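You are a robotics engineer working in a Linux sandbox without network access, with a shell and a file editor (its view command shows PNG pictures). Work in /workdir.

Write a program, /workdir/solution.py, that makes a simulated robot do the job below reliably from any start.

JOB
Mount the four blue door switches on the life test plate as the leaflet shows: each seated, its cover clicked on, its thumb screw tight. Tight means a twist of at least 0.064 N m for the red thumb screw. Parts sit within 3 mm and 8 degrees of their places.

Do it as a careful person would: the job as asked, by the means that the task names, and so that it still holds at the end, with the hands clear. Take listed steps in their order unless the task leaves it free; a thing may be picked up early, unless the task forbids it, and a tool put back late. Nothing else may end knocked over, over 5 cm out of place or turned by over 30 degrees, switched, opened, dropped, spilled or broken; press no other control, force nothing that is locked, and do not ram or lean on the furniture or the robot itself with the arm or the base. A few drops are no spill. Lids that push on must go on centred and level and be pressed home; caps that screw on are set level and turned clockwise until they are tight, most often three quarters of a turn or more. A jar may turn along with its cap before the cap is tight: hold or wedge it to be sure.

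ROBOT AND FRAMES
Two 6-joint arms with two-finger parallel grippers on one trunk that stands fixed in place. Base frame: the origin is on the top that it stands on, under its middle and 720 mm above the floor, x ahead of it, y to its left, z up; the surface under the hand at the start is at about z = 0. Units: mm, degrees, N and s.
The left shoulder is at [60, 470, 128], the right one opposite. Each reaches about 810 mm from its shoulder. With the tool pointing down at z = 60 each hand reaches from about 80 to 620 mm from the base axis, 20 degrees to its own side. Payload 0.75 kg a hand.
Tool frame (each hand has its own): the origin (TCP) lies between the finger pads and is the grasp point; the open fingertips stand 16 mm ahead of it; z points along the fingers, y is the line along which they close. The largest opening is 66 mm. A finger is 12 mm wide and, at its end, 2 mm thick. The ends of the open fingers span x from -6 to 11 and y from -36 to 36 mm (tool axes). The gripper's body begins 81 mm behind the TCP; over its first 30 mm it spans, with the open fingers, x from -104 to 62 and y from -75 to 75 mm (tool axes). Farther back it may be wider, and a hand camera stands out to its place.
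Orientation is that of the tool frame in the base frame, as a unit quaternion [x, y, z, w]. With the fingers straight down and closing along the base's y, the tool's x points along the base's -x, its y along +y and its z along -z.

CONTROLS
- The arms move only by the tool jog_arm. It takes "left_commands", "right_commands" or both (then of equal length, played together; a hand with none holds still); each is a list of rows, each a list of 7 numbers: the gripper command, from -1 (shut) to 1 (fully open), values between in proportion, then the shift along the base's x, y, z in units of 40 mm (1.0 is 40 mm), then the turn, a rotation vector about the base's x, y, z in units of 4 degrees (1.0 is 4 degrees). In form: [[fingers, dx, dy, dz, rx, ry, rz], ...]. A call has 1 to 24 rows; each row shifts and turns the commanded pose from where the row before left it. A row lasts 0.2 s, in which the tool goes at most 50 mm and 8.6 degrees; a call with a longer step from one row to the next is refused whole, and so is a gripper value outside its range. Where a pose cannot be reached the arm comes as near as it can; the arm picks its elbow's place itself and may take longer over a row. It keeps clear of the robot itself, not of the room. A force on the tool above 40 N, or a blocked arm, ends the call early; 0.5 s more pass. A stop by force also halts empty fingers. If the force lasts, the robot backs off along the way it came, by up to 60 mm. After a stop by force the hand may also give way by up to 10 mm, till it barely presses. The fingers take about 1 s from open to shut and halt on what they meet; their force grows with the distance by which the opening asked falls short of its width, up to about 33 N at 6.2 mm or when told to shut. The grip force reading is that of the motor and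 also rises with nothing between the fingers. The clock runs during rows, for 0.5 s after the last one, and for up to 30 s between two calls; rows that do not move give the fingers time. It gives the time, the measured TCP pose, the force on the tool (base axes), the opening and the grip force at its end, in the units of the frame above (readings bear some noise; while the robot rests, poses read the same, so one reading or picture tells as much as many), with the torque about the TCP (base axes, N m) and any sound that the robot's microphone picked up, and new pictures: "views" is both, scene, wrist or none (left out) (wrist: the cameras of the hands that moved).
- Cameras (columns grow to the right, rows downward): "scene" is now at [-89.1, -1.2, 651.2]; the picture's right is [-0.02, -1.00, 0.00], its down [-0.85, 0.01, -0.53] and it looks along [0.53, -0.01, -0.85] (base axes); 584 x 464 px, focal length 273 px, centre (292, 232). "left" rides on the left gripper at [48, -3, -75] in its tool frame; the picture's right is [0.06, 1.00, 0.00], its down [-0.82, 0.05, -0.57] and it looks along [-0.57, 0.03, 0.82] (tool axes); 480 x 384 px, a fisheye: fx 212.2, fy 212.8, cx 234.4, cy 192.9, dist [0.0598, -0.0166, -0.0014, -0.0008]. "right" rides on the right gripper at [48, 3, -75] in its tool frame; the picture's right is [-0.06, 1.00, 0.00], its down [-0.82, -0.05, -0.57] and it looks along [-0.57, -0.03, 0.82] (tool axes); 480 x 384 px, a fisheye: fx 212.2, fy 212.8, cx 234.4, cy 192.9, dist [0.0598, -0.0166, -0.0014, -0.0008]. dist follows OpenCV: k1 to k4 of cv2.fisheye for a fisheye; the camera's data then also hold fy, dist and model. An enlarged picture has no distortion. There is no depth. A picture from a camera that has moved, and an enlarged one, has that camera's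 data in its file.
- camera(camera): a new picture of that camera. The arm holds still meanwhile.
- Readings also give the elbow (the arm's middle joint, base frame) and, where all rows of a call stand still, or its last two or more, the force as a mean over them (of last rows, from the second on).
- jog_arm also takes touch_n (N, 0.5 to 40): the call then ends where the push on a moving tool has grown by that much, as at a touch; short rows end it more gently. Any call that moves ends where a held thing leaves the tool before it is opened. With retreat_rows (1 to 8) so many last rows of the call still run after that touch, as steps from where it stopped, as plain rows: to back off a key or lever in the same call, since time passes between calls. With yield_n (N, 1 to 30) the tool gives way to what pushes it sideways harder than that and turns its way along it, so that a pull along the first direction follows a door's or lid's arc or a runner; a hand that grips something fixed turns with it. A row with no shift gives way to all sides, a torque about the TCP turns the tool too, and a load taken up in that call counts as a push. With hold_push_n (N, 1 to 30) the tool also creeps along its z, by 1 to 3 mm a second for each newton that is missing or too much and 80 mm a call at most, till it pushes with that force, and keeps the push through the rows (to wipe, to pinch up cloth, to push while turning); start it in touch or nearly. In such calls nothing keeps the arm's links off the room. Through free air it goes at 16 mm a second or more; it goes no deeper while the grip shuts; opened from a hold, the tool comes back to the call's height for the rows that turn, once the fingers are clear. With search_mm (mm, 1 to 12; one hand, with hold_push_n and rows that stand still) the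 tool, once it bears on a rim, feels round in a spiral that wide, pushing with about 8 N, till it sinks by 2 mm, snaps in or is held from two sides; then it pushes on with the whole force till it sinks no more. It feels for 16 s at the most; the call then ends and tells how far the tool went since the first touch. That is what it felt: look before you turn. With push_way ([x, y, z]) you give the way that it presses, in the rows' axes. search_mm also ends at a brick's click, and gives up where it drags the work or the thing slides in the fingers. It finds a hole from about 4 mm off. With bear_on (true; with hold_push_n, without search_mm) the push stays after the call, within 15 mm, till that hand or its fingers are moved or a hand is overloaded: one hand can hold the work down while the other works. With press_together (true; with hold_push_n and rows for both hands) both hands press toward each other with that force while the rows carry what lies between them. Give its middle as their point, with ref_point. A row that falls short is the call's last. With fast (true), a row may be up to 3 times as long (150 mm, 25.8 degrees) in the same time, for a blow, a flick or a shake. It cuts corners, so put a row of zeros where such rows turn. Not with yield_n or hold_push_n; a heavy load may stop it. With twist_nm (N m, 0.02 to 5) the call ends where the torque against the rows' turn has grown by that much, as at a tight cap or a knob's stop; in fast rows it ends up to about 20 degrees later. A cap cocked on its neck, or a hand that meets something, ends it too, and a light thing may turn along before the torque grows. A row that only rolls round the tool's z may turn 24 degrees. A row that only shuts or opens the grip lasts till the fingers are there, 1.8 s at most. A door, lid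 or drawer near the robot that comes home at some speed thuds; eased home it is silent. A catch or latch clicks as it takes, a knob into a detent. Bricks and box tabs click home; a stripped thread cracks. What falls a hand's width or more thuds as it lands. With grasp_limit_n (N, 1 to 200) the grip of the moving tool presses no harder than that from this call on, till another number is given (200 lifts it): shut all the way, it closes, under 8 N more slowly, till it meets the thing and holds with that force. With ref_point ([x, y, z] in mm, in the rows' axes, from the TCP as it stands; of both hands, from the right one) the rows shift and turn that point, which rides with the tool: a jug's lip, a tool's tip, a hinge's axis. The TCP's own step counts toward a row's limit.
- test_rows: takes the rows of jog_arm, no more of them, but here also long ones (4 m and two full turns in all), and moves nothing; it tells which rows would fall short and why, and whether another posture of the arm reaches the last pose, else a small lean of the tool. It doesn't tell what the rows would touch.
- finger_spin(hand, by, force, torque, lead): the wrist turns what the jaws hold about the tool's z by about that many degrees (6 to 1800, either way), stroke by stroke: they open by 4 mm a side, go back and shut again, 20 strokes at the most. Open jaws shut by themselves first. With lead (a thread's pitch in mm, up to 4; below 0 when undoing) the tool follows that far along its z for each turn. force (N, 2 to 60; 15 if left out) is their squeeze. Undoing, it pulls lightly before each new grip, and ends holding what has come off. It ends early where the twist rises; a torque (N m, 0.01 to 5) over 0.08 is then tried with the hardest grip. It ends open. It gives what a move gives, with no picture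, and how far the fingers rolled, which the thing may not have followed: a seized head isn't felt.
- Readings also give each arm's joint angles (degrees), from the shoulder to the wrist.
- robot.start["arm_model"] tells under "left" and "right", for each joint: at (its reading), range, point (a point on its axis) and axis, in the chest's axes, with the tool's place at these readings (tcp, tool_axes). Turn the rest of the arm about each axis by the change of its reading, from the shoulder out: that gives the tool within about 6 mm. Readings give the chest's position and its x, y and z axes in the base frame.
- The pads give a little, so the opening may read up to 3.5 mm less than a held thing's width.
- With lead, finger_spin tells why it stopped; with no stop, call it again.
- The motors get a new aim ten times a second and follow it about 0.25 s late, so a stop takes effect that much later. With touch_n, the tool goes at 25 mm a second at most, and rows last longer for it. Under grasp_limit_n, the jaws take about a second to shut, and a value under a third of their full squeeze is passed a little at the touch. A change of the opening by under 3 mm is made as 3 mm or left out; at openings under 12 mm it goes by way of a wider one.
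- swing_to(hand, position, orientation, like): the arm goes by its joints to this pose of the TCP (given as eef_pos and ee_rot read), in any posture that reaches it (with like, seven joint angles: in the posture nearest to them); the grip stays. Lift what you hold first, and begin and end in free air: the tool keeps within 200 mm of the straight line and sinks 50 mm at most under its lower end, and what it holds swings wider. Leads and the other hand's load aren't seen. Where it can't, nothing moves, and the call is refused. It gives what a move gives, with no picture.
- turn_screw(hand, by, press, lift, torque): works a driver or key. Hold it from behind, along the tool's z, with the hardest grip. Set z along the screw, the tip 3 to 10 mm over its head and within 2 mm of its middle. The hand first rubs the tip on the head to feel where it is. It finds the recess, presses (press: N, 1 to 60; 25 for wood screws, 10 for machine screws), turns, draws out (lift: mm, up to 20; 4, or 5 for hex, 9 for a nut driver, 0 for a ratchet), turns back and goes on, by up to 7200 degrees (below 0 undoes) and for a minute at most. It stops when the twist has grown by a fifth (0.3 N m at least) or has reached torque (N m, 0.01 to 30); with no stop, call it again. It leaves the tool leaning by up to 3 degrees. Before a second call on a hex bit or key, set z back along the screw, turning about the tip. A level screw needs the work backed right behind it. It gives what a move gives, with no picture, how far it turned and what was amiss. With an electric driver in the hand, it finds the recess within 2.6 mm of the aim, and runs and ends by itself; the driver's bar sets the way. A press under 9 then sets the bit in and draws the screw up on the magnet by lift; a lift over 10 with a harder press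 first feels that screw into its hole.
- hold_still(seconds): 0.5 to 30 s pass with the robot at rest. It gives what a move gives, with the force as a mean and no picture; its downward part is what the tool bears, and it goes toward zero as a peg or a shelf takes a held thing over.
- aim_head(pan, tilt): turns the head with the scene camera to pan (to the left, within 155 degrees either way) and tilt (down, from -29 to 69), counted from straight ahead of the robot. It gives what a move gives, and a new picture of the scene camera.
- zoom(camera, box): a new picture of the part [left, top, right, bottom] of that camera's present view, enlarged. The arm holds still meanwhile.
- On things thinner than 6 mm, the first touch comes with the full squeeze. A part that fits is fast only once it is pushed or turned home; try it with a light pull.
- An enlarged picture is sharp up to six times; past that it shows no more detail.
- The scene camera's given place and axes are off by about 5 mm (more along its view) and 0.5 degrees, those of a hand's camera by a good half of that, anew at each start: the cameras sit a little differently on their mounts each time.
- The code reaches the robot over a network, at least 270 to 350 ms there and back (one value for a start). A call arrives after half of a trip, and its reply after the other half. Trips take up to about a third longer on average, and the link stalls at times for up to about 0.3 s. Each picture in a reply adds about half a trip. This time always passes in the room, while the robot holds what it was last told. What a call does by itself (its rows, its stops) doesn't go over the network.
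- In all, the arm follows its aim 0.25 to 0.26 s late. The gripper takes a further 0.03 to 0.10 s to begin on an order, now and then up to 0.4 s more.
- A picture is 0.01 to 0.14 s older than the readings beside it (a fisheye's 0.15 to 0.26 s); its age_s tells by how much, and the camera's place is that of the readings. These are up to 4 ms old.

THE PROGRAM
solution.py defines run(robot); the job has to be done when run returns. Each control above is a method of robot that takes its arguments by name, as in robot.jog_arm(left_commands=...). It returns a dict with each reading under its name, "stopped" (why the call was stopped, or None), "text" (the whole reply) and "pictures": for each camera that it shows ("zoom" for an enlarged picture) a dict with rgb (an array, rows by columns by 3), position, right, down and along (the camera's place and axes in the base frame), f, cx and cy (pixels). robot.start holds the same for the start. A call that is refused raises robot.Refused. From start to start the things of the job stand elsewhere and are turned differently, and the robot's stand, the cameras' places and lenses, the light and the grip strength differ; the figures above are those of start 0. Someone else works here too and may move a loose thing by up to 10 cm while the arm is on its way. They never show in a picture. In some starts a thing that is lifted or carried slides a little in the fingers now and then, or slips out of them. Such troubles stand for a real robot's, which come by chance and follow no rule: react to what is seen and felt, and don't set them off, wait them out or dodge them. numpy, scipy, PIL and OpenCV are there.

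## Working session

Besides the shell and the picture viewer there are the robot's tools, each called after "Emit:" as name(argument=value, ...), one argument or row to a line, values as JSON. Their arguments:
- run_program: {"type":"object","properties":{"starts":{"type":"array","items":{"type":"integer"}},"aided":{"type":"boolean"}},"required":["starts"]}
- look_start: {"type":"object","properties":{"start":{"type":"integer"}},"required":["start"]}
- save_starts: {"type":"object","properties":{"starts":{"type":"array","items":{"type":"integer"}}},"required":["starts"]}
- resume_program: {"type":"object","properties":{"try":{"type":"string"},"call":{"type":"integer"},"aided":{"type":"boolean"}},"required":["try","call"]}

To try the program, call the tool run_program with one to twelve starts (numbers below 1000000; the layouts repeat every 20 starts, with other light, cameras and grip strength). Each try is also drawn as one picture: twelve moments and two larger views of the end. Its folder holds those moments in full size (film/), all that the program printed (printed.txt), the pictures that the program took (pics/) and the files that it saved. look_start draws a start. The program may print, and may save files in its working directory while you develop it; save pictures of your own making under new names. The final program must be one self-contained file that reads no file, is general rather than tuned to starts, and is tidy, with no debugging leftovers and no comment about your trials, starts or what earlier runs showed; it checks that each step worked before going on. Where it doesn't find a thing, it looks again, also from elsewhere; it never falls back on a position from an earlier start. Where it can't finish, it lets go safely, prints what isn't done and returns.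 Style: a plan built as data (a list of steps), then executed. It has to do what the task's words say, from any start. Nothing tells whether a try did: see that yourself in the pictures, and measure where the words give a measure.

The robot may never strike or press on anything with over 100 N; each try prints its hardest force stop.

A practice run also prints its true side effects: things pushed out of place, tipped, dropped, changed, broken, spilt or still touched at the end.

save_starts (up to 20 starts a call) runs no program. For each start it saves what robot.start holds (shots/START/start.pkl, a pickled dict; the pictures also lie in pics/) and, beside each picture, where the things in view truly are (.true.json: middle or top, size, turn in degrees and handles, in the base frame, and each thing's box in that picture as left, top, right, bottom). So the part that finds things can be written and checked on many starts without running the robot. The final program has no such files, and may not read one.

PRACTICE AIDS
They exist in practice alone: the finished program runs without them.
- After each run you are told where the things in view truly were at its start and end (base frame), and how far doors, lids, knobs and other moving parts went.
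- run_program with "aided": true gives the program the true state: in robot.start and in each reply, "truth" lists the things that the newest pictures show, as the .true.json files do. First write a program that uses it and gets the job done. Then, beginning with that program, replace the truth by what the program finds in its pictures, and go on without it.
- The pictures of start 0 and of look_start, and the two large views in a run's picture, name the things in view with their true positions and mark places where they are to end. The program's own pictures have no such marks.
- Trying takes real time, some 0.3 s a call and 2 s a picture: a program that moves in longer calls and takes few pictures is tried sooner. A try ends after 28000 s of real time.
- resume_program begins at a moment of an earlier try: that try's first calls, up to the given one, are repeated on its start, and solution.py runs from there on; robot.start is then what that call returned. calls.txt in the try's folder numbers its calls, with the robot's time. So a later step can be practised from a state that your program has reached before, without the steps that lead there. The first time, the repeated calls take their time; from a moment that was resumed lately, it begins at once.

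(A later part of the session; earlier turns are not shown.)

View /tmp/m105.png

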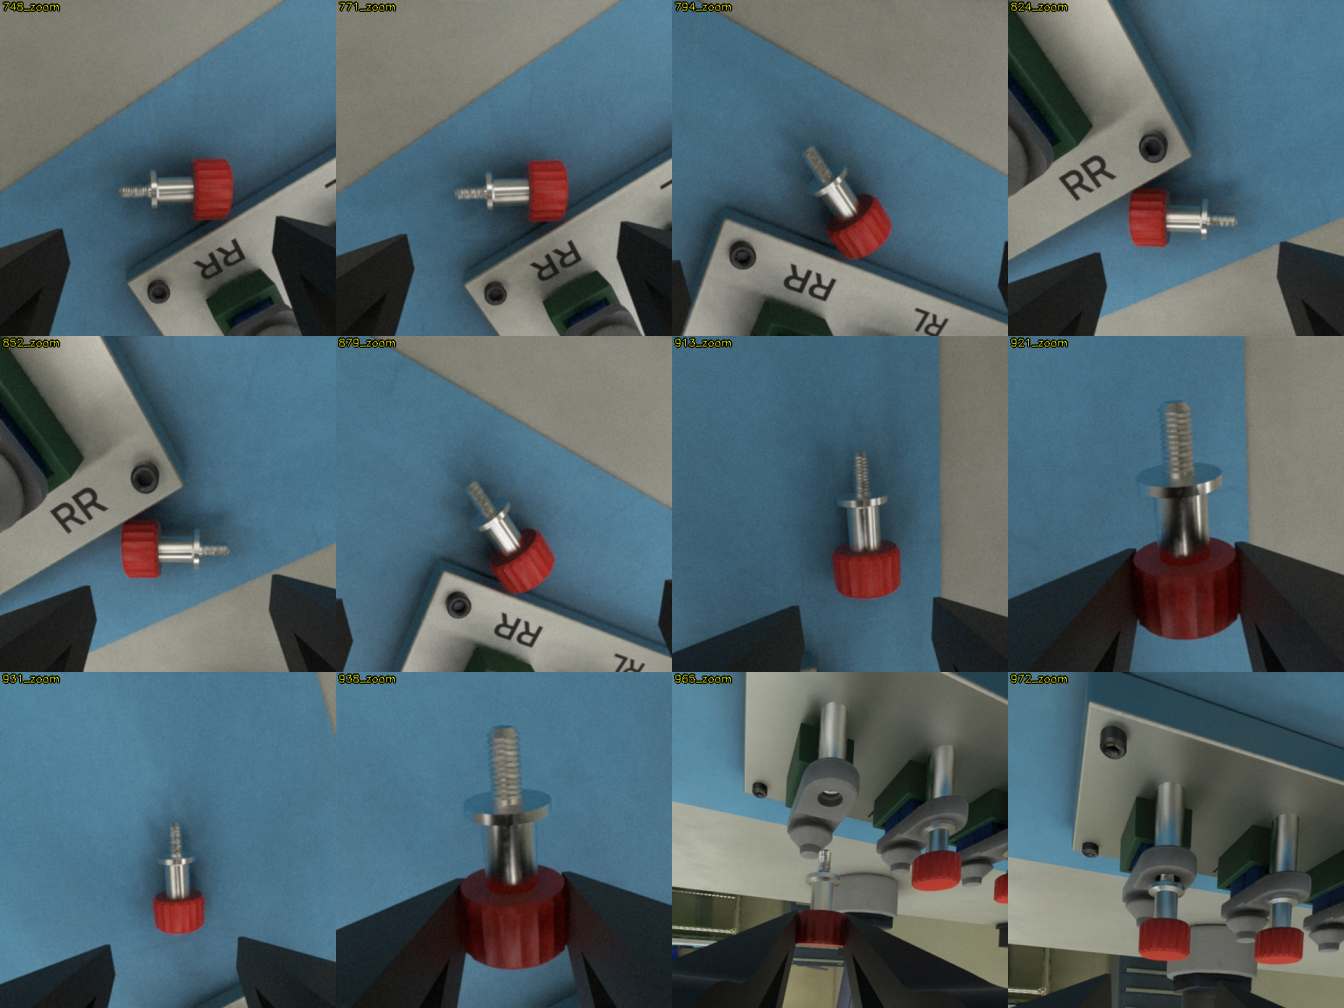

